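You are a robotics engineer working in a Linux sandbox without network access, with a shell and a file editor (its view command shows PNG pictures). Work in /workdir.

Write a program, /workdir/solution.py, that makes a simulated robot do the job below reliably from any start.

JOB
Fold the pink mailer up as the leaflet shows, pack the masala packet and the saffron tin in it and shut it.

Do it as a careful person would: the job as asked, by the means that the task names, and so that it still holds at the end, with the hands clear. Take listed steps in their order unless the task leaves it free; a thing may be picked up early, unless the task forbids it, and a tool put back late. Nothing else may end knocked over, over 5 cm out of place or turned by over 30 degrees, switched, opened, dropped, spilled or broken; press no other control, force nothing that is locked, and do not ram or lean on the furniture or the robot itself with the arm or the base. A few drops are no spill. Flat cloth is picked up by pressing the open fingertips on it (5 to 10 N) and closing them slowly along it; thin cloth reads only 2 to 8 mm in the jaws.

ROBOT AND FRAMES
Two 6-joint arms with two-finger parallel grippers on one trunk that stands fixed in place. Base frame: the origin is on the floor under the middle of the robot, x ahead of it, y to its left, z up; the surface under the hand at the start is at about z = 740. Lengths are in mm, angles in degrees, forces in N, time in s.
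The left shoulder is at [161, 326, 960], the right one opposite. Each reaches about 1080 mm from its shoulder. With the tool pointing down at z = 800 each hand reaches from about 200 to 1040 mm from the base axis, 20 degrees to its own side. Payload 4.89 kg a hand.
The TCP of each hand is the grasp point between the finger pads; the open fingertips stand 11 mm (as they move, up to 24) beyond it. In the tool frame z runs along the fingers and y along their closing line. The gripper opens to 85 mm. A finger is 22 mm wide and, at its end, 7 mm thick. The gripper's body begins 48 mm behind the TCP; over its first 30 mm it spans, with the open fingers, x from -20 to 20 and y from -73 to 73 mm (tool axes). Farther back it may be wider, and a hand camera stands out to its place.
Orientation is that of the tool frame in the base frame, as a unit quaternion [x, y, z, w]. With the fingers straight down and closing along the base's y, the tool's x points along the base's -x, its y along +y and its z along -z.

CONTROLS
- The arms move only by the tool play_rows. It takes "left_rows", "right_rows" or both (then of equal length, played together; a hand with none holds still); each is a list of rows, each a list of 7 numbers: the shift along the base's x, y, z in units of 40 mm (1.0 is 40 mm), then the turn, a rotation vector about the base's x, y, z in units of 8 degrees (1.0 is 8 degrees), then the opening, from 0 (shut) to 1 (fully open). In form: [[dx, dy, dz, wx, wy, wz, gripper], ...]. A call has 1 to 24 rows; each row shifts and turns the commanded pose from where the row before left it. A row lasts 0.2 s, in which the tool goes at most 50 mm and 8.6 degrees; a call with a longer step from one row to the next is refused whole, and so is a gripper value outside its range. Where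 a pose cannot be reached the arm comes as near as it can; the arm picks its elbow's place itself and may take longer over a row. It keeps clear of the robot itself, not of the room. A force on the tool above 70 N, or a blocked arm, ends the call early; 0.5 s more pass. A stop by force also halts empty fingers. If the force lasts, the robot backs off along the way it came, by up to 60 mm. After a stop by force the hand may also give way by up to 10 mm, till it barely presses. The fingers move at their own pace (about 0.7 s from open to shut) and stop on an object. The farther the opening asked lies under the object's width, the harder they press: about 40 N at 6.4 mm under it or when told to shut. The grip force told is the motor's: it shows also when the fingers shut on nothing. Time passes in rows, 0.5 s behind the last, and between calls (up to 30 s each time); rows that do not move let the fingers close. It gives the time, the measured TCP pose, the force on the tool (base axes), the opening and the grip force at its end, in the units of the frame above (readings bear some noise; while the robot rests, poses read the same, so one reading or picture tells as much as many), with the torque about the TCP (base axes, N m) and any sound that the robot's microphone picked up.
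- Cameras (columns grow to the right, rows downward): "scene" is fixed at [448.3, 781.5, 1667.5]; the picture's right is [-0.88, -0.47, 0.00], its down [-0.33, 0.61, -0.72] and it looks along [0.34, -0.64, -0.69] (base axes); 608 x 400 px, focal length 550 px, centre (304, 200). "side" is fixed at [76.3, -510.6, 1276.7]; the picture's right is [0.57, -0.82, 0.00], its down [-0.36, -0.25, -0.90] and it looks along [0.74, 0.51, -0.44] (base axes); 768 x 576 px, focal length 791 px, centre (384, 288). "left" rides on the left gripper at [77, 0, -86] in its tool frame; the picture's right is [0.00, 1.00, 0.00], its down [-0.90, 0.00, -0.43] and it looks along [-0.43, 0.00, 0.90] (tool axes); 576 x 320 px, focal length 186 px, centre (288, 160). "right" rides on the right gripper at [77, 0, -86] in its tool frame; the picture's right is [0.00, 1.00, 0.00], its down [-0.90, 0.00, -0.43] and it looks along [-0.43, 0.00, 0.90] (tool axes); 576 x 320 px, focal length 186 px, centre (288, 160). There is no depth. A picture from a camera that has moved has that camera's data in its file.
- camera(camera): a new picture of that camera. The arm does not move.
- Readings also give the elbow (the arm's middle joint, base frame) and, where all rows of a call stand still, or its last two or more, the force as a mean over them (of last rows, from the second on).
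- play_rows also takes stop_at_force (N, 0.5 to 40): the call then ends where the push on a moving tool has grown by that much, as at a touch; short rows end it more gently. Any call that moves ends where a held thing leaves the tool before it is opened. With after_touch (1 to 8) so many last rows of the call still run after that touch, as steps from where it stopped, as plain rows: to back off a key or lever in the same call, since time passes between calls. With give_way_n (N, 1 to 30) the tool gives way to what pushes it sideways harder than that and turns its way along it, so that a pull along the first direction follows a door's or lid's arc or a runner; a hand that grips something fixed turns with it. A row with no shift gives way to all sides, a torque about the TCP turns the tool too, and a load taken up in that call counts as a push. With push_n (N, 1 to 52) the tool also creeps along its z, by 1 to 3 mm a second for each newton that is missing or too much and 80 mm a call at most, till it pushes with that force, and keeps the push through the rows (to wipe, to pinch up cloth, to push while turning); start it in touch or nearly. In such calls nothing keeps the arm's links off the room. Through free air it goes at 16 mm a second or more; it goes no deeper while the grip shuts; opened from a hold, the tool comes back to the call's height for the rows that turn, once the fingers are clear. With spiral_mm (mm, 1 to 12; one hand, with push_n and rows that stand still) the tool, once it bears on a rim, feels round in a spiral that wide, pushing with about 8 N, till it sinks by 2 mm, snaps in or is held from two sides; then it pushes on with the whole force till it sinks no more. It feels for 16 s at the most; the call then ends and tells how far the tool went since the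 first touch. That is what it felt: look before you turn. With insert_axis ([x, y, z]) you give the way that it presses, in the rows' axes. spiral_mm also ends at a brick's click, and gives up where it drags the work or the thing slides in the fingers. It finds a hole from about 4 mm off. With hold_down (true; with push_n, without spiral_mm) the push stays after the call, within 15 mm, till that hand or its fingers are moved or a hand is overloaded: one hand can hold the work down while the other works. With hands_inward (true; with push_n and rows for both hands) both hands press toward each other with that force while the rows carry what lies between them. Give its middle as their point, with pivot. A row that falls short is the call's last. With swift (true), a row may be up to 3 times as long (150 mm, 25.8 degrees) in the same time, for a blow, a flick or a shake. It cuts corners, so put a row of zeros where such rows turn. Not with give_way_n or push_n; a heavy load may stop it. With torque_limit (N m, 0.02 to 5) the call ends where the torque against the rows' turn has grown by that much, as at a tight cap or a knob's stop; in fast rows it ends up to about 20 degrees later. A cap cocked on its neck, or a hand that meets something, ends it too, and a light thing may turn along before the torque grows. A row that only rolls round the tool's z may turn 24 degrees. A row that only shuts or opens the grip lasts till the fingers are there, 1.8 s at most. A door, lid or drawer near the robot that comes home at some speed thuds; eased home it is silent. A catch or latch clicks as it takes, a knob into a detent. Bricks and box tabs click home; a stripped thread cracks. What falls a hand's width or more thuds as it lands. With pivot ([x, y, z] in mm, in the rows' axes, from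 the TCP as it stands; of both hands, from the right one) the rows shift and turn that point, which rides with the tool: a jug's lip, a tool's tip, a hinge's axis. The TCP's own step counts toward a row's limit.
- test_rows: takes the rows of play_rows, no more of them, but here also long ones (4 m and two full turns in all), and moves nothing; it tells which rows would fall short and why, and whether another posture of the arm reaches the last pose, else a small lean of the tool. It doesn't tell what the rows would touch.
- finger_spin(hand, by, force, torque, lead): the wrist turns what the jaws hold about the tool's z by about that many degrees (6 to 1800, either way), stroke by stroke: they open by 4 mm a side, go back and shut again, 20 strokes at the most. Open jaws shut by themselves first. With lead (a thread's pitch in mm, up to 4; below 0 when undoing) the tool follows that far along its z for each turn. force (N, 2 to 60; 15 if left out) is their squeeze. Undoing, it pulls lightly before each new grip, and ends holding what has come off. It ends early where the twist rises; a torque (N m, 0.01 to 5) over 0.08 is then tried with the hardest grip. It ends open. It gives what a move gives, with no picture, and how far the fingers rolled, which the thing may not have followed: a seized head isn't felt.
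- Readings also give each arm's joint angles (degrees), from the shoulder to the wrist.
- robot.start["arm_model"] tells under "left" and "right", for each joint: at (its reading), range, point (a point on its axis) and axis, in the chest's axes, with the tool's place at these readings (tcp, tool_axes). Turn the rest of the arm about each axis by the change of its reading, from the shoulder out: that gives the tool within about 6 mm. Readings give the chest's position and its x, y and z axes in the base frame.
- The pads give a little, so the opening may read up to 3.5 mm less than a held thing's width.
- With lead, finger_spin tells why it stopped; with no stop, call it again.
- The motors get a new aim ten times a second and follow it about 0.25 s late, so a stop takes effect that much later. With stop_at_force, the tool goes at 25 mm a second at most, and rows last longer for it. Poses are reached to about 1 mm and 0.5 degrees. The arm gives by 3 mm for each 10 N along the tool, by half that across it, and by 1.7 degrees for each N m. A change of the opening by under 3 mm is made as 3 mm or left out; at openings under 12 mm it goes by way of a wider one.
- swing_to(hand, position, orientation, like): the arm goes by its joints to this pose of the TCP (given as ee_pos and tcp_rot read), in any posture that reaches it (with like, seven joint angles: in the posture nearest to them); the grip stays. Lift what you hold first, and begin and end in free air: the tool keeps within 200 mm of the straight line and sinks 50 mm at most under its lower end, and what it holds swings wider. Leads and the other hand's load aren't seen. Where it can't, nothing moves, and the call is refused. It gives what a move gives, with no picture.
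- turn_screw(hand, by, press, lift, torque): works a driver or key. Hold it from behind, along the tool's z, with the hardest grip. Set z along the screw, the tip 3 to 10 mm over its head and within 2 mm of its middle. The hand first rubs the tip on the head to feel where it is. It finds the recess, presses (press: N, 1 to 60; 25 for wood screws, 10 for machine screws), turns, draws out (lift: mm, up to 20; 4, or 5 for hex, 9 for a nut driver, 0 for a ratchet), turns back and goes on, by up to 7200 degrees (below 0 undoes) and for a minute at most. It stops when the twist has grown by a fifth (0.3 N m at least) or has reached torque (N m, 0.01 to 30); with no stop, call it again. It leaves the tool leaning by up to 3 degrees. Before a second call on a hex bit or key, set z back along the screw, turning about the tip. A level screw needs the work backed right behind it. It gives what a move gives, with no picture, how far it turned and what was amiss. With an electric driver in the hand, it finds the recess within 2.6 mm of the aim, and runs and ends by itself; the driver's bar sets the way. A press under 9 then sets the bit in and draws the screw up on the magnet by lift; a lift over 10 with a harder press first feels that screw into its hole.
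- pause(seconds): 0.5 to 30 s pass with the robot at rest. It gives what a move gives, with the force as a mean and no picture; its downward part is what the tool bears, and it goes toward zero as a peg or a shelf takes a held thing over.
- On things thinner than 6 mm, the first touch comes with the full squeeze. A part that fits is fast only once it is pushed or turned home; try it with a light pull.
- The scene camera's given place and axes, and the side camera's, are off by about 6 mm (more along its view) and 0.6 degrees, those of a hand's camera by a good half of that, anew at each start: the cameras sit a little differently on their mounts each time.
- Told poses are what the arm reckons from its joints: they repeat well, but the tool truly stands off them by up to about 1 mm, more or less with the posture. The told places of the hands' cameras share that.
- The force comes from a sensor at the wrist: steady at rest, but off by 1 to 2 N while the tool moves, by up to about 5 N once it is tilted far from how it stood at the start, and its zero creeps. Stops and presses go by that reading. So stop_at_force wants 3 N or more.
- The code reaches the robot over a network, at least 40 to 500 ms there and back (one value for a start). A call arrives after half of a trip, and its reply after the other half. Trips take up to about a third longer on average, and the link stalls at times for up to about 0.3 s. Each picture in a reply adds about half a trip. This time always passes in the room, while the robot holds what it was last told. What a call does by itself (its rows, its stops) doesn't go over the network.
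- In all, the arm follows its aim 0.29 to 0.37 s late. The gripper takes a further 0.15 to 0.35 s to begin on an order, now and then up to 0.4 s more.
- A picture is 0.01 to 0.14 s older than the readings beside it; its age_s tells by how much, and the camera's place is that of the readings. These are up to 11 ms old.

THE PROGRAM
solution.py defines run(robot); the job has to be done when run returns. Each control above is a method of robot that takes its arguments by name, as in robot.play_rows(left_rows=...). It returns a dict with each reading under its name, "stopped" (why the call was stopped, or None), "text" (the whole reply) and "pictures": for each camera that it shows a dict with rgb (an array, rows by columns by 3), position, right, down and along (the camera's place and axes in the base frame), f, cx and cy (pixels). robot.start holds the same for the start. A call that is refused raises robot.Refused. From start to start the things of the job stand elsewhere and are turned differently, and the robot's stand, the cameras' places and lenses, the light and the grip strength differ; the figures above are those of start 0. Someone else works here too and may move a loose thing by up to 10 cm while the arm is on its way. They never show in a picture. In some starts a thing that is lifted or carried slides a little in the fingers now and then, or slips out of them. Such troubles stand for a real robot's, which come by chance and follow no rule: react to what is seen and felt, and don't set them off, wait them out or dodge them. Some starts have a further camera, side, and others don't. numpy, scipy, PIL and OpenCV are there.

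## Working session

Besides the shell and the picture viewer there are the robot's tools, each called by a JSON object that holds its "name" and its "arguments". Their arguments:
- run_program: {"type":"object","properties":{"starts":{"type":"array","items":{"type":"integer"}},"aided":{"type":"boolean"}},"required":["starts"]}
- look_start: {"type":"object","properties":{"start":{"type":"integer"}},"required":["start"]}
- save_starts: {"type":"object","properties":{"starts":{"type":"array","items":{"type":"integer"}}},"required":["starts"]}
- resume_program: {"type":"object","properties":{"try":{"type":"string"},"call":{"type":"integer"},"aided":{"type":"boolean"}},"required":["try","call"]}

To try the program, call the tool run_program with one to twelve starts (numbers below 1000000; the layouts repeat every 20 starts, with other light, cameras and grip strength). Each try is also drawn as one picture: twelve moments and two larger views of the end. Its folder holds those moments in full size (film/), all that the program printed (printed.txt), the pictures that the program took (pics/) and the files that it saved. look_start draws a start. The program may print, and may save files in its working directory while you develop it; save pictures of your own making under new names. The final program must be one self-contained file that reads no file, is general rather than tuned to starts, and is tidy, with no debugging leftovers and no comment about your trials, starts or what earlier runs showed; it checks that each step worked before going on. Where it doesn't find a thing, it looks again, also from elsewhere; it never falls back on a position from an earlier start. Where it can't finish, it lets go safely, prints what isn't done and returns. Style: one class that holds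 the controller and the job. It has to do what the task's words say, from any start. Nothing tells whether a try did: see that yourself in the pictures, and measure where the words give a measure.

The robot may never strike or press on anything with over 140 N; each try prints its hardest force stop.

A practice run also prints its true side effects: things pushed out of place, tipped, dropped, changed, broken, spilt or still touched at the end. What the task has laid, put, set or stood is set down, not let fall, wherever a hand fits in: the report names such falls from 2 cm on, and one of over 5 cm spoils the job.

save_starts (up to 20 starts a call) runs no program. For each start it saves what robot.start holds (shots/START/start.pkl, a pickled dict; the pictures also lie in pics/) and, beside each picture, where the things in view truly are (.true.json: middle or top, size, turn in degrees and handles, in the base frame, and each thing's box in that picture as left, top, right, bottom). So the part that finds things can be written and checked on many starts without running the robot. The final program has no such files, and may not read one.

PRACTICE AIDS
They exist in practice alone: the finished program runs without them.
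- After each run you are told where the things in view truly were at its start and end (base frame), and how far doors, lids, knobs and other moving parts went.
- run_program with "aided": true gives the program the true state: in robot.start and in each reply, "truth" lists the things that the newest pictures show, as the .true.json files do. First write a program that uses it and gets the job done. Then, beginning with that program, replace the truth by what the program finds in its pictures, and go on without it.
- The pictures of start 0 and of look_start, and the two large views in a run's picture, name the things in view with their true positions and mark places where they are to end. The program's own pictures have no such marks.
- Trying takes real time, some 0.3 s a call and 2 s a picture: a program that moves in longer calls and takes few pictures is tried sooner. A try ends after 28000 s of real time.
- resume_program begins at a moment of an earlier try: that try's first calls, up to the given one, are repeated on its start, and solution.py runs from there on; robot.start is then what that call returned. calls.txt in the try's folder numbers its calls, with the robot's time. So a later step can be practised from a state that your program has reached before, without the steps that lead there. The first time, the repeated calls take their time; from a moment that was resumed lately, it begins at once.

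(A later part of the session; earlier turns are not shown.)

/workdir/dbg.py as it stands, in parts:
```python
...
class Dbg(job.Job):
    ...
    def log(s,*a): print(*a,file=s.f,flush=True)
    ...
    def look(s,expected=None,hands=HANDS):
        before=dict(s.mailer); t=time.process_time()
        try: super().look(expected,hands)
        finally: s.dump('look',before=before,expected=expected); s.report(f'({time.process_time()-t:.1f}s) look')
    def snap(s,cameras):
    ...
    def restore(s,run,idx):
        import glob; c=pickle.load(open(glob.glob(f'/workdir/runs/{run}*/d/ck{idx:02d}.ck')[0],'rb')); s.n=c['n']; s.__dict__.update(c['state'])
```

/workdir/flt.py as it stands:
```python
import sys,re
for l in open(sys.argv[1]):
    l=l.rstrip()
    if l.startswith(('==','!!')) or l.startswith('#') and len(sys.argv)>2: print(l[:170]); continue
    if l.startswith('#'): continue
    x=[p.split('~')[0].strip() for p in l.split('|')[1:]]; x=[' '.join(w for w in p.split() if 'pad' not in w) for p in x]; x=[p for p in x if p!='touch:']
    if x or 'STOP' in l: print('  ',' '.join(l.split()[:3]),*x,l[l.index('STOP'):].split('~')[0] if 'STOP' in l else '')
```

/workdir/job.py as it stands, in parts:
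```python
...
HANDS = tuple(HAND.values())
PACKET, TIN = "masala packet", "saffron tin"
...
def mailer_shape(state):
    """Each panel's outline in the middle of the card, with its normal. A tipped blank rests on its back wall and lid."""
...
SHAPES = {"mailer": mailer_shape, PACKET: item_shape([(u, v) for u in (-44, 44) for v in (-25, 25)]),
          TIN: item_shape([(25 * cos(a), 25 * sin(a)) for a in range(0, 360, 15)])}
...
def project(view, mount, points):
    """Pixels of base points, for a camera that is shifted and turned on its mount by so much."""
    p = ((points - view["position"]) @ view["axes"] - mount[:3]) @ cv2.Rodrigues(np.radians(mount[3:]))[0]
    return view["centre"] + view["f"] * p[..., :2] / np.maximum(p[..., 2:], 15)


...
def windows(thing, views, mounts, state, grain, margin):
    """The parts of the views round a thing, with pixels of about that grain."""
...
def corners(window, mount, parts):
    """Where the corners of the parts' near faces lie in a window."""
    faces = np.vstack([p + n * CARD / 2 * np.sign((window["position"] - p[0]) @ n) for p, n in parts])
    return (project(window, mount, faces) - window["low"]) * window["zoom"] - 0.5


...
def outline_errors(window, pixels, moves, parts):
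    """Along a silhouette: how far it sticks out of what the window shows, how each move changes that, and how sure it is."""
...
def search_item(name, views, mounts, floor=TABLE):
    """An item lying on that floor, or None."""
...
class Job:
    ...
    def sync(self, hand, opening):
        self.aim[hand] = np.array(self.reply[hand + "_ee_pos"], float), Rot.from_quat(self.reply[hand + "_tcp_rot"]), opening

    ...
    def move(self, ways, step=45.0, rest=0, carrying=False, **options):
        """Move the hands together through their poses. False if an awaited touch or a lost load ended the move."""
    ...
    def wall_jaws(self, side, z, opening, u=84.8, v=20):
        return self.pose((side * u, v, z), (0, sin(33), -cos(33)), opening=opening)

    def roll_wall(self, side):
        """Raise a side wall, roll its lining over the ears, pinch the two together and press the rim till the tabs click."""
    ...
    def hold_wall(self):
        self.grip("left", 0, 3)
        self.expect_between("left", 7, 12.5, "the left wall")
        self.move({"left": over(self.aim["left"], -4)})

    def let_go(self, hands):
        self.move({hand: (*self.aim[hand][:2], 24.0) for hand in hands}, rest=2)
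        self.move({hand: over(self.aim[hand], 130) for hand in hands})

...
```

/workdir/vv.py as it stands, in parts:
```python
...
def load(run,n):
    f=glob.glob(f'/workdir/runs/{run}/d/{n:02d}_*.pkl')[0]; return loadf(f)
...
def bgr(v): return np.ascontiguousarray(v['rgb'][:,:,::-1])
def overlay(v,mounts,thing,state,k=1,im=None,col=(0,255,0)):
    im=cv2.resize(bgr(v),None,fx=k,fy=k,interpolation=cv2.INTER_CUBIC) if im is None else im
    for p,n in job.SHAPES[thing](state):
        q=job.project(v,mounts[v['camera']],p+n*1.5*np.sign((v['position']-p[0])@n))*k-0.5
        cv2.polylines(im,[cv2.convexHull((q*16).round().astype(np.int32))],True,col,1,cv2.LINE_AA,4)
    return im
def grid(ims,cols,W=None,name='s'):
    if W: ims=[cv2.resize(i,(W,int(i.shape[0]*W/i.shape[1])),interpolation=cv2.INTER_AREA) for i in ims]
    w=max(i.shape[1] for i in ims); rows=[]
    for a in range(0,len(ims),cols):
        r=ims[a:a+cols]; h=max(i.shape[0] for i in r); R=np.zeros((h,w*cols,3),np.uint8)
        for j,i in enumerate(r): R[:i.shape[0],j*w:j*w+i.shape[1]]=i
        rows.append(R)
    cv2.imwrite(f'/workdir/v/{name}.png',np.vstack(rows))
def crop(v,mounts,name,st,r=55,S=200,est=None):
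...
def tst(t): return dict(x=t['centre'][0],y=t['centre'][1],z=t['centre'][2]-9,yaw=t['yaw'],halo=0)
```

{"name": "resume_program", "arguments": {"try": "024_start24", "call": 176, "aided": true}}

```text
start 24: the program ran to its end; ended at 390 s after 28 calls; force stops 0; side effects: gift mailer right front ear is still touched; gift mailer right back ear is still touched; gift mailer left side is still touched; gift mailer left roll is still touched; gift mailer left inner is still touched; picture: runs/025_start24/film.png
truly, at the start (base frame, mm): pink mailer middle [734.0, -31.0, 741.0], turned -73.0 degrees; masala packet middle [805.0, 284.0, 749.0], turned 86.0 degrees; pink mailer inside top [738.0, -30.0, 743.0], turned -73.0 degrees; saffron tin middle [905.0, -335.0, 749.0], turned -39.0 degrees; pink mailer left inner wall middle [679.0, 153.0, 741.0], turned to 0.0 degrees (shut 90.0, open 0.0); pink mailer left wall top middle [689.0, 119.0, 741.0], turned to 0.0 degrees (shut 90.0, open 0.0); pink mailer left outer wall middle [699.0, 85.0, 741.0], turned to -0.0 degrees (shut 90.0, open 0.0); pink mailer left back ear middle [784.0, 97.0, 741.0], turned to 0.0 degrees (shut 90.0, open 0.0); pink mailer left front ear middle [621.0, 48.0, 741.0], turned to -0.0 degrees (shut 90.0, open 0.0); pink mailer right front ear middle [684.0, -160.0, 741.0], turned to -0.0 degrees (shut 90.0, open 0.0); pink mailer right inner wall middle [789.0, -215.0, 741.0], turned to 0.0 degrees (shut 90.0, open 0.0); pink mailer right wall top middle [779.0, -181.0, 741.0], turned to 0.0 degrees (shut 90.0, open 0.0); pink mailer left lid wing middle [869.0, 115.0, 741.0], turned to 0.0 degrees (shut 90.0, open 0.0); pink mailer right outer wall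 middle [769.0, -147.0, 741.0], turned to -0.0 degrees (shut 90.0, open 0.0); pink mailer front wall middle [651.0, -56.0, 741.0], turned to 0.0 degrees (shut 90.0, open 0.0); pink mailer back wall middle [817.0, -6.0, 741.0], turned to -0.0 degrees (shut 90.0, open 0.0)
truly, at the end (base frame, mm): pink mailer middle [696.0, -2.0, 741.0], turned -90.0 degrees; masala packet middle [802.0, 324.0, 749.0], turned 30.0 degrees; saffron tin middle [905.0, -335.0, 749.0], turned -39.0 degrees; pink mailer left inner wall middle [695.0, 76.0, 777.0], turned to 104.1 degrees (shut 90.0, open 0.0); pink mailer left outer wall middle [695.0, 86.0, 774.0], turned to 90.4 degrees (shut 90.0, open 0.0); pink mailer left back ear middle [728.0, 83.0, 775.0], turned to 90.0 degrees (shut 90.0, open 0.0); pink mailer right front ear middle [664.0, -88.0, 774.0], turned to 89.9 degrees (shut 90.0, open 0.0); pink mailer left wall top middle [695.0, 82.0, 808.0], turned to 70.1 degrees (shut 90.0, open 0.0); pink mailer right back ear middle [729.0, -87.0, 775.0], turned to 90.1 degrees (shut 90.0, open 0.0); pink mailer right outer wall middle [697.0, -117.0, 761.0], turned to 35.6 degrees (shut 90.0, open 0.0); pink mailer left front ear middle [663.0, 82.0, 774.0], turned to 90.0 degrees (shut 90.0, open 0.0); pink mailer right wall top middle [697.0, -146.0, 781.0], turned to 1.1 degrees (shut 90.0, open 0.0); pink mailer right inner wall middle [697.0, -174.0, 803.0], turned to 1.1 degrees (shut 90.0, open 0.0); pink mailer back wall middle [753.0, -2.0, 774.0], turned to 84.8 degrees (shut 90.0, open 0.0); pink mailer front wall middle [640.0, -3.0, 774.0], turned to 86.2 degrees (shut 90.0, open 0.0); pink mailer right lid wing middle [762.0, -103.0, 858.0], turned to 0.1 degrees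 (shut 90.0, open 0.0)
truly, parts that move: pink mailer left inner wall turns from 90 (shut) to 0 (open) degrees: 0 at the start, 0 to 110.3 on the way, 104.1 at the end; pink mailer left wall top turns from 90 (shut) to 0 (open) degrees: 0 at the start, -0.5 to 87.1 on the way, 70.1 at the end; pink mailer left outer wall turns from 90 (shut) to 0 (open) degrees: -0 at the start, -0 to 95.3 on the way, 90.4 at the end; pink mailer left back ear turns from 90 (shut) to 0 (open) degrees: 0 at the start, -0.3 to 152.3 on the way, 90 at the end; pink mailer left front ear turns from 90 (shut) to 0 (open) degrees: -0 at the start, -1.4 to 156.4 on the way, 90 at the end; pink mailer right front ear turns from 90 (shut) to 0 (open) degrees: -0 at the start, -1.4 to 153.6 on the way, 89.9 at the end; pink mailer right inner wall turns from 90 (shut) to 0 (open) degrees: 0 at the start, 0 to 6.5 on the way, 1.1 at the end; pink mailer right wall top turns from 90 (shut) to 0 (open) degrees: 0 at the start, -0.4 to 7.6 on the way, 1.1 at the end
```

```bash
cd /workdir && cut -c1-170 runs/025_start24/log.txt; python3 - <<'E'
from vv import *
ims=[]
for n in (1,2,3,4):
    d=load('025_start24',n)
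    ims+=[cv2.resize(bgr(d['views'][0])[40:320,168:408],None,fx=1.6,fy=1.6,interpolation=cv2.INTER_CUBIC)]
for n in (1,2,3,4):
    d=load('025_start24',n); v=d['views'][1]; p=project(v,np.zeros(6),np.array([[690,85,800.]]))[0].astype(int)
    ims+=[cv2.resize(bgr(v)[p[1]-70:p[1]+70,p[0]-60:p[0]+60],None,fx=3.2,fy=3.2,interpolation=cv2.INTER_CUBIC)]
grid([np.clip(i*1.5,0,255).astype(np.uint8) for i in ims],4)
E
```

```text
  177 t=354 run L(-85,20,21) F(1,-1,0) w13.9 R(83,10,19) F(-1,1,7) w3.1 ~ BA=84 Lfrea=90 Lbaea=90 Lwa=90 Lri=69 Lli=109 Rfrea=89 Rbaea=89 Rwa=36
  178 t=356 run L(-85,20,15) F(-1,-3,5) w13.9 R(84,10,19) F(-1,2,6) w3.1 ~ FR=86 BA=84 Lfrea=90 Lbaea=90 Lwa=90 Lri=69 Lli=109 Rfrea=89 Rbaea=89 Rwa=36
  179 t=358 run L(-86,19,15) F(-1,-1,12) w13.9 R(84,10,19) F(-1,2,6) w3.1 ~ FR=86 BA=84 Lfrea=90 Lbaea=90 Lwa=90 Lri=70 Lli=109 Rfrea=89 Rbaea=89 Rwa=36
  180 t=359 run L(-85,19,14) F(-2,-2,21) w13.9 R(84,10,19) F(-1,2,6) w3.1 ~ FR=86 BA=84 Lfrea=90 Lbaea=90 Lwa=90 Lri=70 Lli=109 Rfrea=89 Rbaea=89 Rwa=36
  181 t=361 run L(-85,19,14) F(-0,-4,29) w13.9 R(84,10,19) F(-1,3,6) w3.1 ~ FR=86 BA=84 Lfrea=90 Lbaea=90 Lwa=90 Lri=70 Lli=108 Rfrea=89 Rbaea=89 Rwa=36
  184 t=363 run L(-84,20,20) F(-1,-0,-1) w14.4 R(84,10,19) F(-0,0,7) w2.9 ~ FR=86 BA=84 Lfrea=90 Lbaea=90 Lwa=90 Lri=70 Lli=109 Rfrea=89 Rbaea=89 Rwa=36
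  185 t=365 run L(-83,20,15) F(1,-1,5) w14.9 R(84,10,19) F(-1,1,6) w2.9 ~ FR=86 BA=84 Lfrea=90 Lbaea=90 Lwa=90 Lri=70 Lli=105 Rfrea=89 Rbaea=89 Rwa=36
  186 t=367 run L(-83,20,15) F(-1,-1,12) w14.9 R(84,10,19) F(-0,1,6) w2.9 ~ FR=86 BA=84 Lfrea=90 Lbaea=90 Lwa=90 Lri=70 Lli=105 Rfrea=89 Rbaea=89 Rwa=36
  187 t=368 run L(-83,20,14) F(-2,-3,20) w14.9 R(84,10,19) F(-1,2,6) w2.9 ~ FR=86 BA=84 Lfrea=90 Lbaea=90 Lwa=90 Lri=70 Lli=105 Rfrea=89 Rbaea=89 Rwa=36
  188 t=370 run L(-83,20,14) F(-1,-4,28) w14.9 R(84,10,19) F(-1,2,5) w2.9 ~ FR=86 BA=84 Lfrea=90 Lbaea=90 Lwa=90 Lri=70 Lli=104 Rfrea=89 Rbaea=89 Rwa=36
  191 t=373 run L(-83,19,19) F(-2,-1,-2) w14.9 R(84,10,19) F(1,0,6) w3.1 ~ FR=86 BA=84 Lfrea=89 Lbaea=89 Lwa=90 Lri=70 Lli=104 Rfrea=90 Rbaea=90 Rwa=36
  192 t=375 run L(-83,20,15) F(-3,-0,4) w14.9 R(84,10,19) F(1,1,6) w2.9 ~ FR=86 BA=84 Lfrea=90 Lbaea=90 Lwa=90 Lri=70 Lli=105 Rfrea=89 Rbaea=90 Rwa=36
  193 t=376 run L(-83,20,15) F(-2,-2,11) w15.1 R(84,10,19) F(1,1,6) w2.9 ~ FR=86 BA=84 Lfrea=90 Lbaea=90 Lwa=90 Lri=70 Lli=105 Rfrea=89 Rbaea=90 Rwa=36
  194 t=378 run L(-82,20,14) F(-3,-2,18) w15.1 R(84,10,19) F(1,2,6) w3.1 ~ FR=86 BA=84 Lfrea=90 Lbaea=90 Lwa=90 Lri=70 Lli=105 Rfrea=89 Rbaea=90 Rwa=36
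  195 t=380 run L(-82,20,14) F(-4,-4,27) w15.1 R(84,10,19) F(1,3,4) w3.1 ~ FR=86 BA=85 Lfrea=90 Lbaea=90 Lwa=90 Lri=70 Lli=104 Rfrea=89 Rbaea=90 Rwa=36
  198 t=382 run L(-82,20,20) F(-4,-1,-3) w15.1 R(85,10,18) F(3,1,6) w3.1 ~ FR=86 BA=85 Lfrea=89 Lbaea=89 Lwa=90 Lri=70 Lli=104 Rfrea=90 Rbaea=90 Rwa=36
  199 t=384 run L(-81,20,15) F(-4,-4,4) w15.1 R(85,10,18) F(3,3,5) w3.1 ~ FR=86 BA=85 Lfrea=90 Lbaea=90 Lwa=90 Lri=70 Lli=104 Rfrea=90 Rbaea=90 Rwa=36
  200 t=386 run L(-81,20,15) F(-3,-3,11) w15.1 R(85,10,18) F(2,3,5) w3.1 ~ FR=86 BA=85 Lfrea=90 Lbaea=90 Lwa=90 Lri=70 Lli=104 Rfrea=90 Rbaea=90 Rwa=36
  201 t=387 run L(-81,20,14) F(-3,-3,18) w15.1 R(85,10,18) F(3,3,5) w3.1 ~ FR=86 BA=85 Lfrea=90 Lbaea=90 Lwa=90 Lri=70 Lli=104 Rfrea=90 Rbaea=90 Rwa=36
  202 t=389 run L(-81,20,14) F(-4,-5,27) w15.1 R(85,10,18) F(2,4,4) w3.1 ~ FR=86 BA=85 Lfrea=90 Lbaea=90 Lwa=90 Lri=70 Lli=104 Rfrea=90 Rbaea=90 Rwa=36
```

View /workdir/v/s.png

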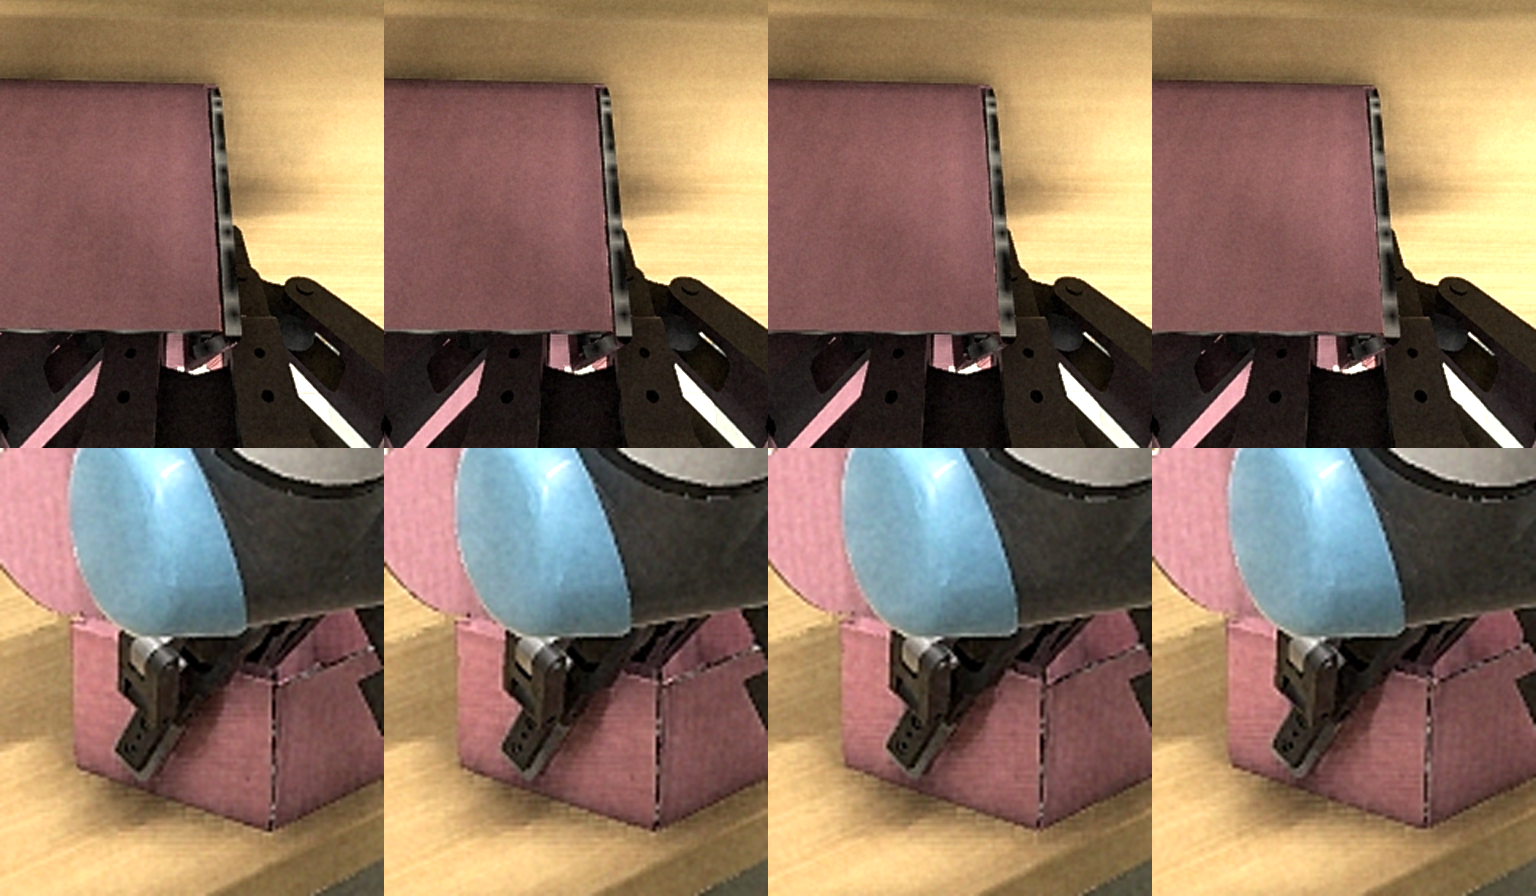

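```bash
cd /workdir && cat > solution.py <<'E'
import sys; sys.path.insert(0,'/workdir')
from dbg import *
def run(robot):
    d=Dbg(robot); d.restore('024_start24',11); d.n=176
    d.mailer=pickle.load(open('/workdir/runs/024_start24/d/15_look.pkl','rb'))['mailer']
    d.sync('right',0.0); d.sync('left',14.0)
    for v in (30,):
        d.move({'left':d.wall_jaws(-1,26,14,v=v)},rest=1)
        for z in (20,16,12,8,3):
            d.move({'left':d.wall_jaws(-1,z,14,v=v)},step=6,rest=2)
        d.snap(['left','side'])
    d.move({'left':d.wall_jaws(-1,28,14,v=8)})
    job.Job.wall_jaws.__defaults__=(84.8,30)
    rolled = {"wall": 90, "rim": 88, "lining": 92}
    d.hold_wall(); d.let_go(["right"]); d.look({"left " + part: angle for part, angle in rolled.items()}, ["right"])
    d.roll_wall(1); d.let_go(HANDS)
    d.look({"front": 88, "back": 88, **{f"{hand} {part}": angle for hand in HANDS for part, angle in rolled.items()}})
    d.run(first=12)
E
```

```text
(no output)
```

{"name": "resume_program", "arguments": {"try": "024_start24", "call": 176, "aided": true}}

```text
start 24: the program ran to its end; ended at 526 s after 89 calls; force stops 0; side effects: none; picture: runs/026_start24/film.png
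truly, at the start (base frame, mm): pink mailer middle [734.0, -31.0, 741.0], turned -73.0 degrees; masala packet middle [805.0, 284.0, 749.0], turned 86.0 degrees; pink mailer inside top [738.0, -30.0, 743.0], turned -73.0 degrees; saffron tin middle [905.0, -335.0, 749.0], turned -39.0 degrees; pink mailer left inner wall middle [679.0, 153.0, 741.0], turned to 0.0 degrees (shut 90.0, open 0.0); pink mailer left wall top middle [689.0, 119.0, 741.0], turned to 0.0 degrees (shut 90.0, open 0.0); pink mailer left outer wall middle [699.0, 85.0, 741.0], turned to -0.0 degrees (shut 90.0, open 0.0); pink mailer left back ear middle [784.0, 97.0, 741.0], turned to 0.0 degrees (shut 90.0, open 0.0); pink mailer left front ear middle [621.0, 48.0, 741.0], turned to -0.0 degrees (shut 90.0, open 0.0); pink mailer right front ear middle [684.0, -160.0, 741.0], turned to -0.0 degrees (shut 90.0, open 0.0); pink mailer right inner wall middle [789.0, -215.0, 741.0], turned to 0.0 degrees (shut 90.0, open 0.0); pink mailer right wall top middle [779.0, -181.0, 741.0], turned to 0.0 degrees (shut 90.0, open 0.0); pink mailer left lid wing middle [869.0, 115.0, 741.0], turned to 0.0 degrees (shut 90.0, open 0.0); pink mailer right outer wall middle [769.0, -147.0, 741.0], turned to -0.0 degrees (shut 90.0, open 0.0); pink mailer front wall middle [651.0, -56.0, 741.0], turned to 0.0 degrees (shut 90.0, open 0.0); pink mailer back wall middle [817.0, -6.0, 741.0], turned to -0.0 degrees (shut 90.0, open 0.0)
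truly, at the end (base frame, mm): pink mailer middle [706.0, -73.0, 741.0], turned -86.0 degrees; masala packet middle [711.0, -15.0, 752.0], turned 4.0 degrees; pink mailer inside top [710.0, -73.0, 743.0], turned -86.0 degrees; saffron tin middle [724.0, -64.0, 752.0], turned -57.0 degrees; pink mailer right wall top middle [712.0, -158.0, 807.0], turned to 88.0 degrees (shut 90.0, open 0.0); pink mailer right front ear middle [681.0, -160.0, 774.0], turned to 89.5 degrees (shut 90.0, open 0.0); pink mailer tuck flap middle [768.0, -69.0, 940.0], turned to 1.1 degrees (shut 90.0, open 0.0); pink mailer front wall middle [651.0, -77.0, 774.0], turned to 87.5 degrees (shut 90.0, open 0.0); pink mailer right lid wing middle [772.0, -170.0, 859.0], turned to 0.1 degrees (shut 90.0, open 0.0); pink mailer left inner wall middle [697.0, 71.0, 798.0], turned to 52.1 degrees (shut 90.0, open 0.0); pink mailer right inner wall middle [712.0, -154.0, 775.0], turned to 91.3 degrees (shut 90.0, open 0.0); pink mailer right outer wall middle [712.0, -161.0, 774.0], turned to 89.6 degrees (shut 90.0, open 0.0); pink mailer lid middle [765.0, -69.0, 859.0], turned to -0.3 degrees (shut 90.0, open 0.0); pink mailer left wall top middle [696.0, 79.0, 765.0], turned to 37.5 degrees (shut 90.0, open 0.0); pink mailer left lid wing middle [758.0, 32.0, 859.0], turned to 0.0 degrees (shut 90.0, open 0.0); pink mailer right back ear middle [743.0, -156.0, 773.0], turned to 89.5 degrees (shut 90.0, open 0.0)
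truly, parts that move: pink mailer left inner wall turns from 90 (shut) to 0 (open) degrees: 0 at the start, 0 to 110.5 on the way, 52.1 at the end; pink mailer left wall top turns from 90 (shut) to 0 (open) degrees: 0 at the start, 0 to 85.2 on the way, 37.5 at the end; pink mailer left outer wall turns from 90 (shut) to 0 (open) degrees: -0 at the start, -0 to 90.4 on the way, 18.3 at the end; pink mailer left back ear turns from 90 (shut) to 0 (open) degrees: 0 at the start, 0 to 90 on the way, 78.9 at the end; pink mailer left front ear turns from 90 (shut) to 0 (open) degrees: -0 at the start, -0 to 90.2 on the way, 84.2 at the end; pink mailer right front ear turns from 90 (shut) to 0 (open) degrees: -0 at the start, -0 to 90.7 on the way, 89.5 at the end; pink mailer right inner wall turns from 90 (shut) to 0 (open) degrees: 0 at the start, 0 to 109.1 on the way, 91.3 at the end; pink mailer right wall top turns from 90 (shut) to 0 (open) degrees: 0 at the start, 0 to 91.6 on the way, 88 at the end
fold the tuck: the left hand does not hold the left wall
fold the tuck: the left hand does not hold the left wall
fold the tuck: the left hand does not hold the left wall
Stopped at 'fold the tuck': it did not work. Not done: fold the tuck, tuck the lid in, press the lid shut.
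```

```bash
cd /workdir && cut -c1-190 runs/026_start24/log.txt | head -34; python3 flt.py runs/026_start24/log.txt 1
```

```text
  177 t=354 run L(-84,30,24) F(-0,-2,1) w14.9 R(84,10,19) F(-1,2,6) w2.9 ~ FR=86 BA=84 Lfrea=90 Lbaea=90 Lwa=90 Lri=70 Lli=104 Rfrea=89 Rbaea=89 Rwa=36
  178 t=356 run L(-84,30,18) F(0,-1,3) w15.1 R(84,10,19) F(-1,2,6) w2.9 ~ FR=86 BA=84 Lfrea=90 Lbaea=90 Lwa=90 Lri=70 Lli=104 Rfrea=88 Rbaea=89 Rwa=36
  179 t=357 run L(-84,30,16) F(0,-0,4) w15.1 R(84,10,19) F(-1,1,7) w2.9 ~ FR=86 BA=84 Lfrea=90 Lbaea=90 Lwa=90 Lri=70 Lli=104 Rfrea=89 Rbaea=89 Rwa=36
  180 t=359 run L(-83,30,15) F(-1,-1,12) w15.1 R(84,10,19) F(-1,2,7) w2.9 ~ FR=86 BA=84 Lfrea=90 Lbaea=90 Lwa=90 Lri=70 Lli=104 Rfrea=89 Rbaea=89 Rwa=36
  181 t=360 run L(-83,30,14) F(-2,-3,19) w15.1 R(84,10,19) F(-1,3,6) w2.9 ~ FR=86 BA=84 Lfrea=90 Lbaea=90 Lwa=90 Lri=70 Lli=104 Rfrea=89 Rbaea=89 Rwa=36
  182 t=362 run L(-83,30,14) F(-1,-4,28) w15.1 R(84,10,19) F(-1,3,6) w2.9 ~ FR=86 BA=84 Lfrea=90 Lbaea=90 Lwa=90 Lri=70 Lli=104 Rfrea=88 Rbaea=89 Rwa=36
  185 t=365 run L(-83,9,24) F(1,0,-0) w14.4 STOP stopped in row 1 (left hand): the held thing left the tool; the commanded pose is now the measured one ~ FR=86 BA=84 Lfrea=89 Lbaea=89 Lwa=90
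  186 t=366 run L(-84,8,28) F(2,0,-1) w14.4 R(83,11,19) F(-1,0,-0) w3.1 ~ FR=86 BA=84 Lfrea=89 Lbaea=89 Lwa=90 Lri=71 Lli=103 Rfrea=90 Rbaea=90 Rwa=36
  187 t=369 hold_wall L(-85,7,28) F(-1,-0,-0) w9.1 ~ FR=86 BA=84 Lfrea=90 Lbaea=90 Lwa=90 Lri=70 Lli=110 Rfrea=91 Rbaea=90 Rwa=36
  188 t=370 hold_wall L(-85,8,28) F(-1,-2,8) w9.1 ~ FR=86 BA=84 Lfrea=90 Lbaea=90 Lwa=90 Lri=70 Lli=110 Rfrea=91 Rbaea=91 Rwa=36
  189 t=372 let_go L(-85,8,28) F(-1,-1,8) w9.1 R(83,10,19) F(0,1,-0) w24.0 ~ FR=86 BA=84 Lfrea=90 Lbaea=90 Lwa=90 Lri=70 Lli=110 Rfrea=79 Rbaea=82 Rwa=36
  190 t=374 let_go L(-85,8,28) F(-1,-1,9) w9.1 R(83,10,149) F(0,1,-1) w24.0 ~ FR=86 BA=84 Lfrea=90 Lbaea=90 Lwa=90 Lri=70 Lli=110 Rfrea=79
  191 t=376 look L(-85,8,28) F(-2,-3,9) w9.1 R(155,-124,210) F(-1,1,-0) w0.0 ~ FR=86 BA=84 Lfrea=90 Lbaea=90 Lwa=90 Lri=70 Lli=110 Rfrea=79 Rbaea=82 Rwa=36
#192 (0.5s) look2 in 71.5 y -2.8 yaw -87.1 err(2.0,-0.8,0.9) FR=110/86 BA=83/84 Lfrea=83/90 Lbaea=77/90 Lwa=92/90 Lri=88/70 Lli=92/110 Rfrea=79/79 Rbaea=83/82 Rwa=35/36
  193 t=380 roll_wall L(-85,9,28) F(-1,-1,6) w9.1 R(214,-1,41) F(2,-0,1) w49.7 ~ FR=86 BA=84 Lfrea=90 Lwa=90 Lri=70 Lli=110 Rfrea=79 Rwa=36
  194 t=382 roll_wall L(-85,9,27) F(-1,1,7) w9.1 R(119,-1,101) F(-1,0,-1) w49.7 ~ FR=85 Lfrea=90 Lwa=90 Lri=70 Lli=110 Rfrea=89 Rbaea=89 Rwa=86 Rri=3 Rli=3
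  195 t=386 roll_wall L(-85,9,27) F(1,-0,9) w9.1 R(76,14,38) F(-1,0,1) w49.9 ~ FR=85 BA=84 Lfrea=90 Lwa=90 Lri=70 Lli=110 Rfrea=90 Rbaea=90 Rwa=90 Rri=92 Rli=47
  196 t=388 roll_wall L(-85,9,27) F(0,-1,8) w9.1 R(78,30,29) F(-1,0,-0) w34.1 ~ FR=85 BA=84 Lfrea=90 Lwa=90 Lri=70 Lli=110 Rfrea=90 Rbaea=90 Rwa=90 Rri=92 Rli=64
  197 t=390 roll_wall L(-83,9,27) F(6,0,7) w9.1 R(83,30,30) F(-7,0,0) w18.7 ~ FR=85 BA=84 Lfrea=90 Lwa=90 Lri=70 Lli=110 Rfrea=89 Rbaea=89 Rwa=89 Rri=82 Rli=86
  198 t=392 roll_wall L(-84,8,27) F(3,-1,8) w9.1 R(86,31,30) F(-1,1,5) w9.1 ~ FR=85 BA=84 Lfrea=90 Lwa=90 Lri=70 Lli=110 Rfrea=90 Rbaea=90 Rwa=90 Rri=71 Rli=109
  199 t=394 roll_wall L(-84,9,27) F(1,-1,6) w9.1 R(86,30,31) F(0,1,-1) w13.9 ~ FR=85 BA=84 Lfrea=90 Lwa=90 Lri=70 Lli=110 Rfrea=90 Rbaea=90 Rwa=90 Rri=74 Rli=105
  200 t=397 roll_wall L(-84,9,27) F(2,1,6) w9.1 R(84,29,12) F(-0,-2,24) w13.9 | heard: click, click ~ FR=86 BA=85 Lfrea=90 Lwa=90 Lri=70 Lli=110 Rfrea=90 Rbaea=90 Rwa=90 Rri=90 Rli=90
  201 t=399 roll_wall L(-84,8,27) F(1,0,8) w9.1 R(85,8,28) F(-0,1,-1) w13.9 ~ FR=86 Lfrea=90 Lwa=90 Lri=70 Lli=110 Rfrea=89 Rbaea=89 Rwa=90 Rri=89 Rli=90
  202 t=401 let_go L(-84,8,28) F(0,-0,-0) w24.0 R(85,8,28) F(-0,1,-1) w24.0 ~ FR=86 Lfrea=90 Lwa=90 Lri=69 Lli=110 Rfrea=89 Rbaea=89 Rwa=90 Rri=89 Rli=90
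  203 t=403 let_go L(-86,8,154) F(0,-1,-0) w24.0 R(85,8,159) F(0,1,-1) w24.0 ~ Lfrea=90 Lwa=90 Lri=69 Lli=110 Rbaea=89 Rwa=90 Rri=89 Rli=90
  204 t=405 look L(-169,-114,209) F(0,-1,-0) w0.0 R(151,-129,210) F(-1,0,-1) w0.0 ~ FR=86 Lfrea=90 Lwa=90 Lri=69 Lli=110 Rfrea=89 Rwa=90 Rri=89 Rli=90
#206 (1.0s) look3 in 71.2 y -3.1 yaw -88.6 err(2.7,-0.1,0.4) FR=86/86 BA=85 TU=4/1 Lfrea=84/90 Lbaea=80 Lwa=91/90 Lri=89/69 Lli=92/110 Rfrea=83/89 Rbaea=84 Rwa=89/90 Rri=87/89 Rli=92/90
== 12 pack the tin call 206 t=405 real 51
  207 t=411 bring R(338,208,136) F(1,0,-0) w80.9 ~ FR=86 BA=86 Lfrea=90 Lwa=90 Lri=69 Lli=110 Rbaea=89 Rri=89
  208 t=412 pick R(338,208,61) F(0,0,-0) w80.9 ~ FR=86 BA=86 Lfrea=90 Lwa=90 Lri=69 Lli=110 Rbaea=89 Rwa=90
#209 pick4 saf true[337.1 200.9   9. ] -40 tilt 0 err(4.0,0.2,0.0)
  210 t=415 pick R(336,205,28) F(1,0,0) w80.9 ~ FR=86 BA=86 Lfrea=90 Lwa=90 Lri=69 Rbaea=89 Rwa=90 Rri=89
  211 t=417 pick R(337,205,6) F(0,1,0) w80.9 ~ FR=86 BA=86 Lfrea=90 Lwa=90 Lri=69 Rbaea=89 Rwa=90 Rli=90
  212 t=419 pick R(336,208,3) F(-2,0,7) w49.7 ~ FR=86 BA=86 Lfrea=90 Lwa=90 Lri=69 Rbaea=89 Rwa=90 Rri=89
   185 t=365 run STOP stopped in row 1 (left hand): the held thing left the tool; the commanded pose is now the measured one 
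#192 (0.5s) look2 in 71.5 y -2.8 yaw -87.1 err(2.0,-0.8,0.9) FR=110/86 BA=83/84 Lfrea=83/90 Lbaea=77/90 Lwa=92/90 Lri=88/70 Lli=92/110 Rfrea=79/79 Rbaea=83/82 Rwa=35/36
   200 t=397 roll_wall heard: click, click 
#206 (1.0s) look3 in 71.2 y -3.1 yaw -88.6 err(2.7,-0.1,0.4) FR=86/86 BA=85 TU=4/1 Lfrea=84/90 Lbaea=80 Lwa=91/90 Lri=89/69 Lli=92/110 Rfrea=83/89 Rbaea=84 Rwa=89/90 Rri=
== 12 pack the tin call 206 t=405 real 51
#209 pick4 saf true[337.1 200.9   9. ] -40 tilt 0 err(4.0,0.2,0.0)
#214 bring5 saf true[15.4 17.  98. ] -44 tilt 0 err(89.7,5.1,0.0)
   216 t=429 set_down STOP stopped in row 5 (right hand): the force on the tool changed by as much as was asked; the commanded pose now lies on the row's line, as far along as the tool got 
#220 peek6 saf true[15.4 17.  12. ] -44 tilt 0 err(5.5,0.8,0.0)
#224 peek7 saf true[42.4 17.3 12. ] -42 tilt 0 err(5.1,0.2,0.0)
#227 (1.1s) look8 in 70.7 y -2.0 yaw -88.7 err(2.2,-0.0,0.3) FR=86/87 BA=86 TU=5/1 Lfrea=84/84 Lbaea=77 Lwa=70/48 Lri=89/48 Lli=92/66 Rfrea=82/89 Rbaea=82 Rwa=88/90 Rri=8
== 13 pack the packet call 227 t=447 real 80
#230 pick9 mas true[-323.5  114.3    9. ] 29 tilt 0 err(2.0,-0.7,0.2)
#235 bring10 mas true[-18.1  -0.8  98. ] -0 tilt 3 err(50.7,6.3,88.8)
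#235 bring10 saf true[43.4 17.8 12. ] -42 tilt 0 err(6.0,-6.1,0.0)
   237 t=472 set_down STOP stopped in row 5 (left hand): the force on the tool changed by as much as was asked; the commanded pose now lies on the row's line, as far along as the tool got 
#241 peek11 mas true[-19.1  -0.8  12. ] -0 tilt 0 err(1.1,-2.0,1.5)
#241 peek11 saf true[45.4 16.8 12. ] -38 tilt 0 err(3.7,-1.6,0.0)
#244 (0.9s) look12 in 66.4 y 0.3 yaw -86.8 err(1.9,0.3,0.2) FR=87 BA=86 TU=5/1 Lfrea=83/84 Lbaea=74/82 Lwa=66/41 Lri=89/48 Lli=92/66 Rfrea=81/89 Rbaea=81 Rwa=88/90 Rri=87
== 14 fold the tuck call 244 t=481 real 103
!!  Stuck the left hand does not hold the left wall
#251 (1.1s) look13 in 82.7 y -70.7 yaw -86.0 err(2.2,1.3,-0.0) FR=86/87 BA=86 TU=5/1 Lfrea=83 Lbaea=76 Lwa=56 Lri=111/38 Lli=114/52 Rfrea=82/90 Rbaea=76/90 Rwa=87/90 Rri=
!!  Stuck the left hand does not hold the left wall
#258 (0.8s) look14 in 83.4 y -71.7 yaw -86.1 err(2.9,1.3,-0.1) FR=86/87 BA=86 TU=5/1 Lfrea=83 Lbaea=76 Lwa=56 Lri=113/38 Lli=116/52 Rfrea=82/90 Rbaea=76/90 Rwa=88/90 Rri=
!!  Stuck the left hand does not hold the left wall
#265 (0.9s) look15 in 84.5 y -72.2 yaw -85.8 err(3.0,0.8,0.2) FR=86/88 BA=86 TU=5/1 Lfrea=83 Lbaea=78 Lwa=56 Lri=112/38 Lli=117/52 Rfrea=82/90 Rbaea=76/90 Rwa=87/90 Rri=8
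```

```bash
cd /workdir && cat > solution.py <<'E'
import sys; sys.path.insert(0,'/workdir')
from dbg import *
def run(robot):
    d=Dbg(robot); d.restore('024_start24',11); d.n=176
    d.mailer=pickle.load(open('/workdir/runs/024_start24/d/15_look.pkl','rb'))['mailer']
    d.sync('right',0.0); d.sync('left',14.0)
    def show(): d.log('    ',[d.th['left '+k]['now'] for k in('wall','rim','lining')])
    d.move({'left':d.wall_jaws(-1,24,14,v=24)},rest=1); show()
    for k in range(2):
        d.move({'left':[d.wall_jaws(-1,16,14,v=24),d.wall_jaws(-1,5,14,v=24)]},step=6,rest=2); show()
        d.move({'left':d.wall_jaws(-1,5,0,v=24)},rest=4); show()
        d.move({'left':d.wall_jaws(-1,5,14,v=24)},rest=4); show()
        if d.clicks: break
E
python3 - <<'E'
from vv import *
ims=[]
for n,name in ((4,TIN),(6,TIN),(7,TIN),(11,TIN),(9,PACKET),(11,PACKET)):
    d=load('026_start24',n); v=d['views'][0]; t=tst(d['th'][name]); e=search_item(name,[v],d['mounts'],t['z'])
    ims+=[crop(v,d['mounts'],name,t,r=50 if name==TIN else 70,S=260,est=e)]
grid(ims,6)
E
```

```text
(no output)
```

{"name": "resume_program", "arguments": {"try": "024_start24", "call": 176, "aided": true}}

```text
start 24: the program ran to its end; ended at 362 s after 4 calls; force stops 0; side effects: gift mailer right front ear is still touched; gift mailer right back ear is still touched; gift mailer left roll is still touched; picture: runs/027_start24/film.png
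truly, at the start (base frame, mm): pink mailer middle [734.0, -31.0, 741.0], turned -73.0 degrees; masala packet middle [805.0, 284.0, 749.0], turned 86.0 degrees; pink mailer inside top [738.0, -30.0, 743.0], turned -73.0 degrees; saffron tin middle [905.0, -335.0, 749.0], turned -39.0 degrees; pink mailer left inner wall middle [679.0, 153.0, 741.0], turned to 0.0 degrees (shut 90.0, open 0.0); pink mailer left wall top middle [689.0, 119.0, 741.0], turned to 0.0 degrees (shut 90.0, open 0.0); pink mailer left outer wall middle [699.0, 85.0, 741.0], turned to -0.0 degrees (shut 90.0, open 0.0); pink mailer left back ear middle [784.0, 97.0, 741.0], turned to 0.0 degrees (shut 90.0, open 0.0); pink mailer left front ear middle [621.0, 48.0, 741.0], turned to -0.0 degrees (shut 90.0, open 0.0); pink mailer right front ear middle [684.0, -160.0, 741.0], turned to -0.0 degrees (shut 90.0, open 0.0); pink mailer right inner wall middle [789.0, -215.0, 741.0], turned to 0.0 degrees (shut 90.0, open 0.0); pink mailer right wall top middle [779.0, -181.0, 741.0], turned to 0.0 degrees (shut 90.0, open 0.0); pink mailer left lid wing middle [869.0, 115.0, 741.0], turned to 0.0 degrees (shut 90.0, open 0.0); pink mailer right outer wall middle [769.0, -147.0, 741.0], turned to -0.0 degrees (shut 90.0, open 0.0); pink mailer front wall middle [651.0, -56.0, 741.0], turned to 0.0 degrees (shut 90.0, open 0.0); pink mailer back wall middle [817.0, -6.0, 741.0], turned to -0.0 degrees (shut 90.0, open 0.0)
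truly, at the end (base frame, mm): pink mailer middle [695.0, 0.0, 741.0], turned -89.0 degrees; masala packet middle [802.0, 324.0, 749.0], turned 30.0 degrees; saffron tin middle [905.0, -335.0, 749.0], turned -39.0 degrees; pink mailer left inner wall middle [694.0, 81.0, 775.0], turned to 91.3 degrees (shut 90.0, open 0.0); pink mailer left outer wall middle [694.0, 88.0, 774.0], turned to 90.4 degrees (shut 90.0, open 0.0); pink mailer left back ear middle [727.0, 85.0, 775.0], turned to 90.6 degrees (shut 90.0, open 0.0); pink mailer right front ear middle [663.0, -86.0, 774.0], turned to 88.9 degrees (shut 90.0, open 0.0); pink mailer right back ear middle [729.0, -85.0, 775.0], turned to 89.1 degrees (shut 90.0, open 0.0); pink mailer left wall top middle [694.0, 84.0, 807.0], turned to 88.6 degrees (shut 90.0, open 0.0); pink mailer right outer wall middle [696.0, -115.0, 761.0], turned to 35.6 degrees (shut 90.0, open 0.0); pink mailer left front ear middle [662.0, 84.0, 774.0], turned to 90.6 degrees (shut 90.0, open 0.0); pink mailer right wall top middle [696.0, -144.0, 781.0], turned to 1.1 degrees (shut 90.0, open 0.0); pink mailer right inner wall middle [696.0, -172.0, 803.0], turned to 1.1 degrees (shut 90.0, open 0.0); pink mailer back wall middle [752.0, 0.0, 774.0], turned to 84.2 degrees (shut 90.0, open 0.0); pink mailer front wall middle [639.0, -1.0, 774.0], turned to 86.1 degrees (shut 90.0, open 0.0); pink mailer right lid wing middle [763.0, -101.0, 858.0], turned to 0.1 degrees (shut 90.0, open 0.0)
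truly, parts that move: pink mailer left inner wall turns from 90 (shut) to 0 (open) degrees: 0 at the start, 0 to 109.4 on the way, 91.3 at the end; pink mailer left wall top turns from 90 (shut) to 0 (open) degrees: 0 at the start, 0 to 88.6 on the way, 88.6 at the end; pink mailer left outer wall turns from 90 (shut) to 0 (open) degrees: -0 at the start, -0 to 90.4 on the way, 90.4 at the end; pink mailer left back ear turns from 90 (shut) to 0 (open) degrees: 0 at the start, 0 to 90.6 on the way, 90.6 at the end; pink mailer left front ear turns from 90 (shut) to 0 (open) degrees: -0 at the start, -0 to 90.6 on the way, 90.6 at the end; pink mailer right front ear turns from 90 (shut) to 0 (open) degrees: -0 at the start, -0 to 88.9 on the way, 88.9 at the end; pink mailer right inner wall turns from 90 (shut) to 0 (open) degrees: 0 at the start, 0 to 1.2 on the way, 1.1 at the end; pink mailer right wall top turns from 90 (shut) to 0 (open) degrees: 0 at the start, 0 to 1.1 on the way, 1.1 at the end
```

```bash
cd /workdir && cut -c1-120 runs/027_start24/log.txt
```

```text
  177 t=354 run L(-84,24,21) F(-0,-1,0) w14.9 R(83,10,19) F(-1,1,8) w2.9 ~ FR=86 BA=84 Lfrea=90 Lbaea=90 Lwa=90 Lri=70 L
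     [89.9, 69.6, 104.7]
  178 t=356 run L(-84,23,14) F(-2,-4,25) w14.9 R(84,10,19) F(-1,3,7) w3.1 ~ FR=86 BA=84 Lfrea=90 Lbaea=90 Lwa=90 Lri=70 
     [90.1, 70.1, 104.6]
  179 t=359 run L(-86,24,14) F(-9,-5,26) w10.1 R(84,10,19) F(-1,2,6) w2.9 ~ FR=86 BA=84 Lfrea=90 Lbaea=90 Lwa=90 Lri=71 
     [90.2, 71.4, 108.7]
  180 t=362 run L(-84,24,12) F(-3,-4,21) w14.4 R(84,10,19) F(-0,2,6) w2.9 | heard: click, click ~ FR=86 BA=84 Lfrea=91 L
     [90.4, 88.6, 91.3]
```

View /workdir/v/s.png

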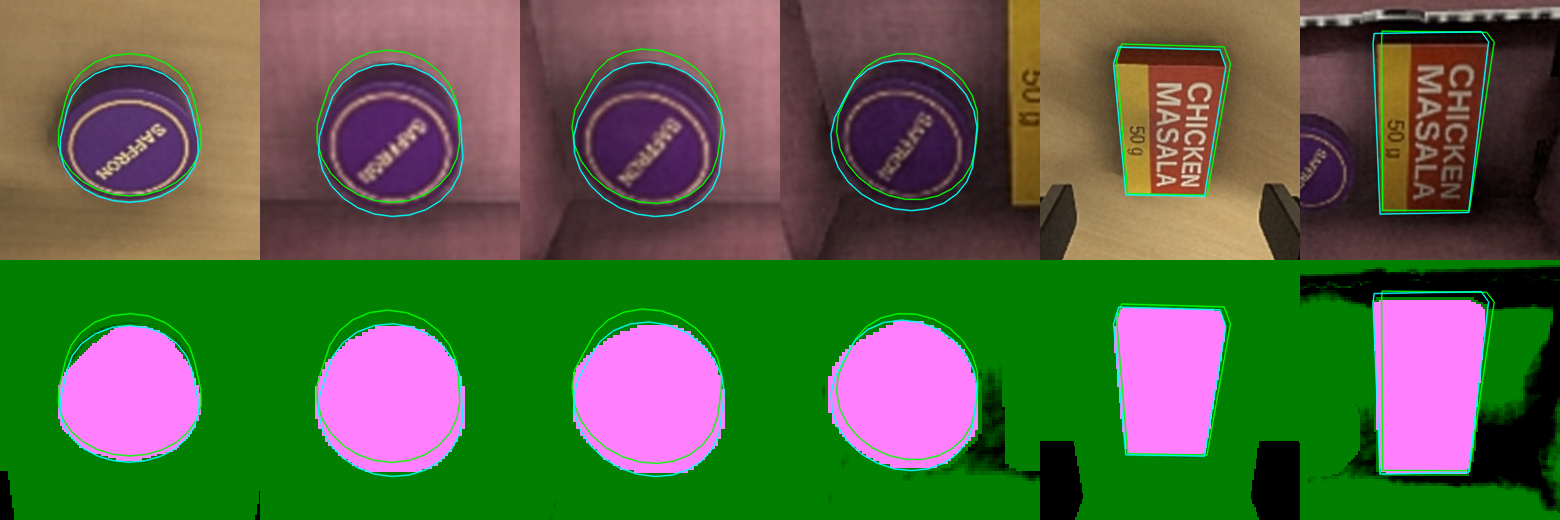

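```bash
cd /workdir && cat > cal.py <<'E'
from vv import *
def resid(d,views,mounts,state,thing='mailer'):
    out=[]
    for w in windows(thing,views,mounts,state,0.5,20):
        parts=SHAPES[thing](state); px=corners(w,mounts[w['camera']],parts)
        e,J,s=outline_errors(w,px,np.array([np.broadcast_to([1.,0],px.shape),np.broadcast_to([0,1.],px.shape),px*0]),parts)
        ok=(s>1)&(abs(e)<2.5); out.append((w['camera'],ok.sum(),round(float(np.mean(e[ok])),2),round(float(np.std(e[ok])),2)))
    return out
if __name__=='__main__':
    ims=[]
    for r in ('024_start24','024_start25'):
        d=load(r,1); print(resid(d,d['views'],d['mounts'],d['mailer']))
    d=load('024_start24',1)
    for i in (1,3,5):
        v=d['views'][i]; im=overlay(v,d['mounts'],'mailer',d['mailer'],4); p=project(v,d['mounts'][v['camera']],np.vstack([q for q,_ in mailer_shape(d['mailer'])]))*4
        lo=np.clip(p.min(0)-20,0,None).astype(int); hi=(p.max(0)+20).astype(int); ims.append(im[lo[1]:hi[1],lo[0]:hi[0]])
    grid(ims[:2],2,800)
E
python3 cal.py
```

```text
[('left', np.int64(373), 0.03, 0.53), ('right', np.int64(444), 0.06, 0.43), ('left', np.int64(290), 0.02, 0.52), ('right', np.int64(269), -0.19, 0.51), ('scene', np.int64(303), 0.04, 0.31), ('right', np.int64(298), -0.22, 0.49), ('left', np.int64(269), -0.29, 0.61), ('side', np.int64(382), -0.06, 0.41)]
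[('left', np.int64(418), 0.08, 0.35), ('right', np.int64(401), -0.04, 0.38), ('left', np.int64(233), -0.01, 0.51), ('right', np.int64(358), -0.03, 0.5), ('scene', np.int64(363), 0.02, 0.39), ('right', np.int64(219), -0.25, 0.55), ('left', np.int64(254), 0.23, 0.63), ('side', np.int64(304), 0.04, 0.37)]
```

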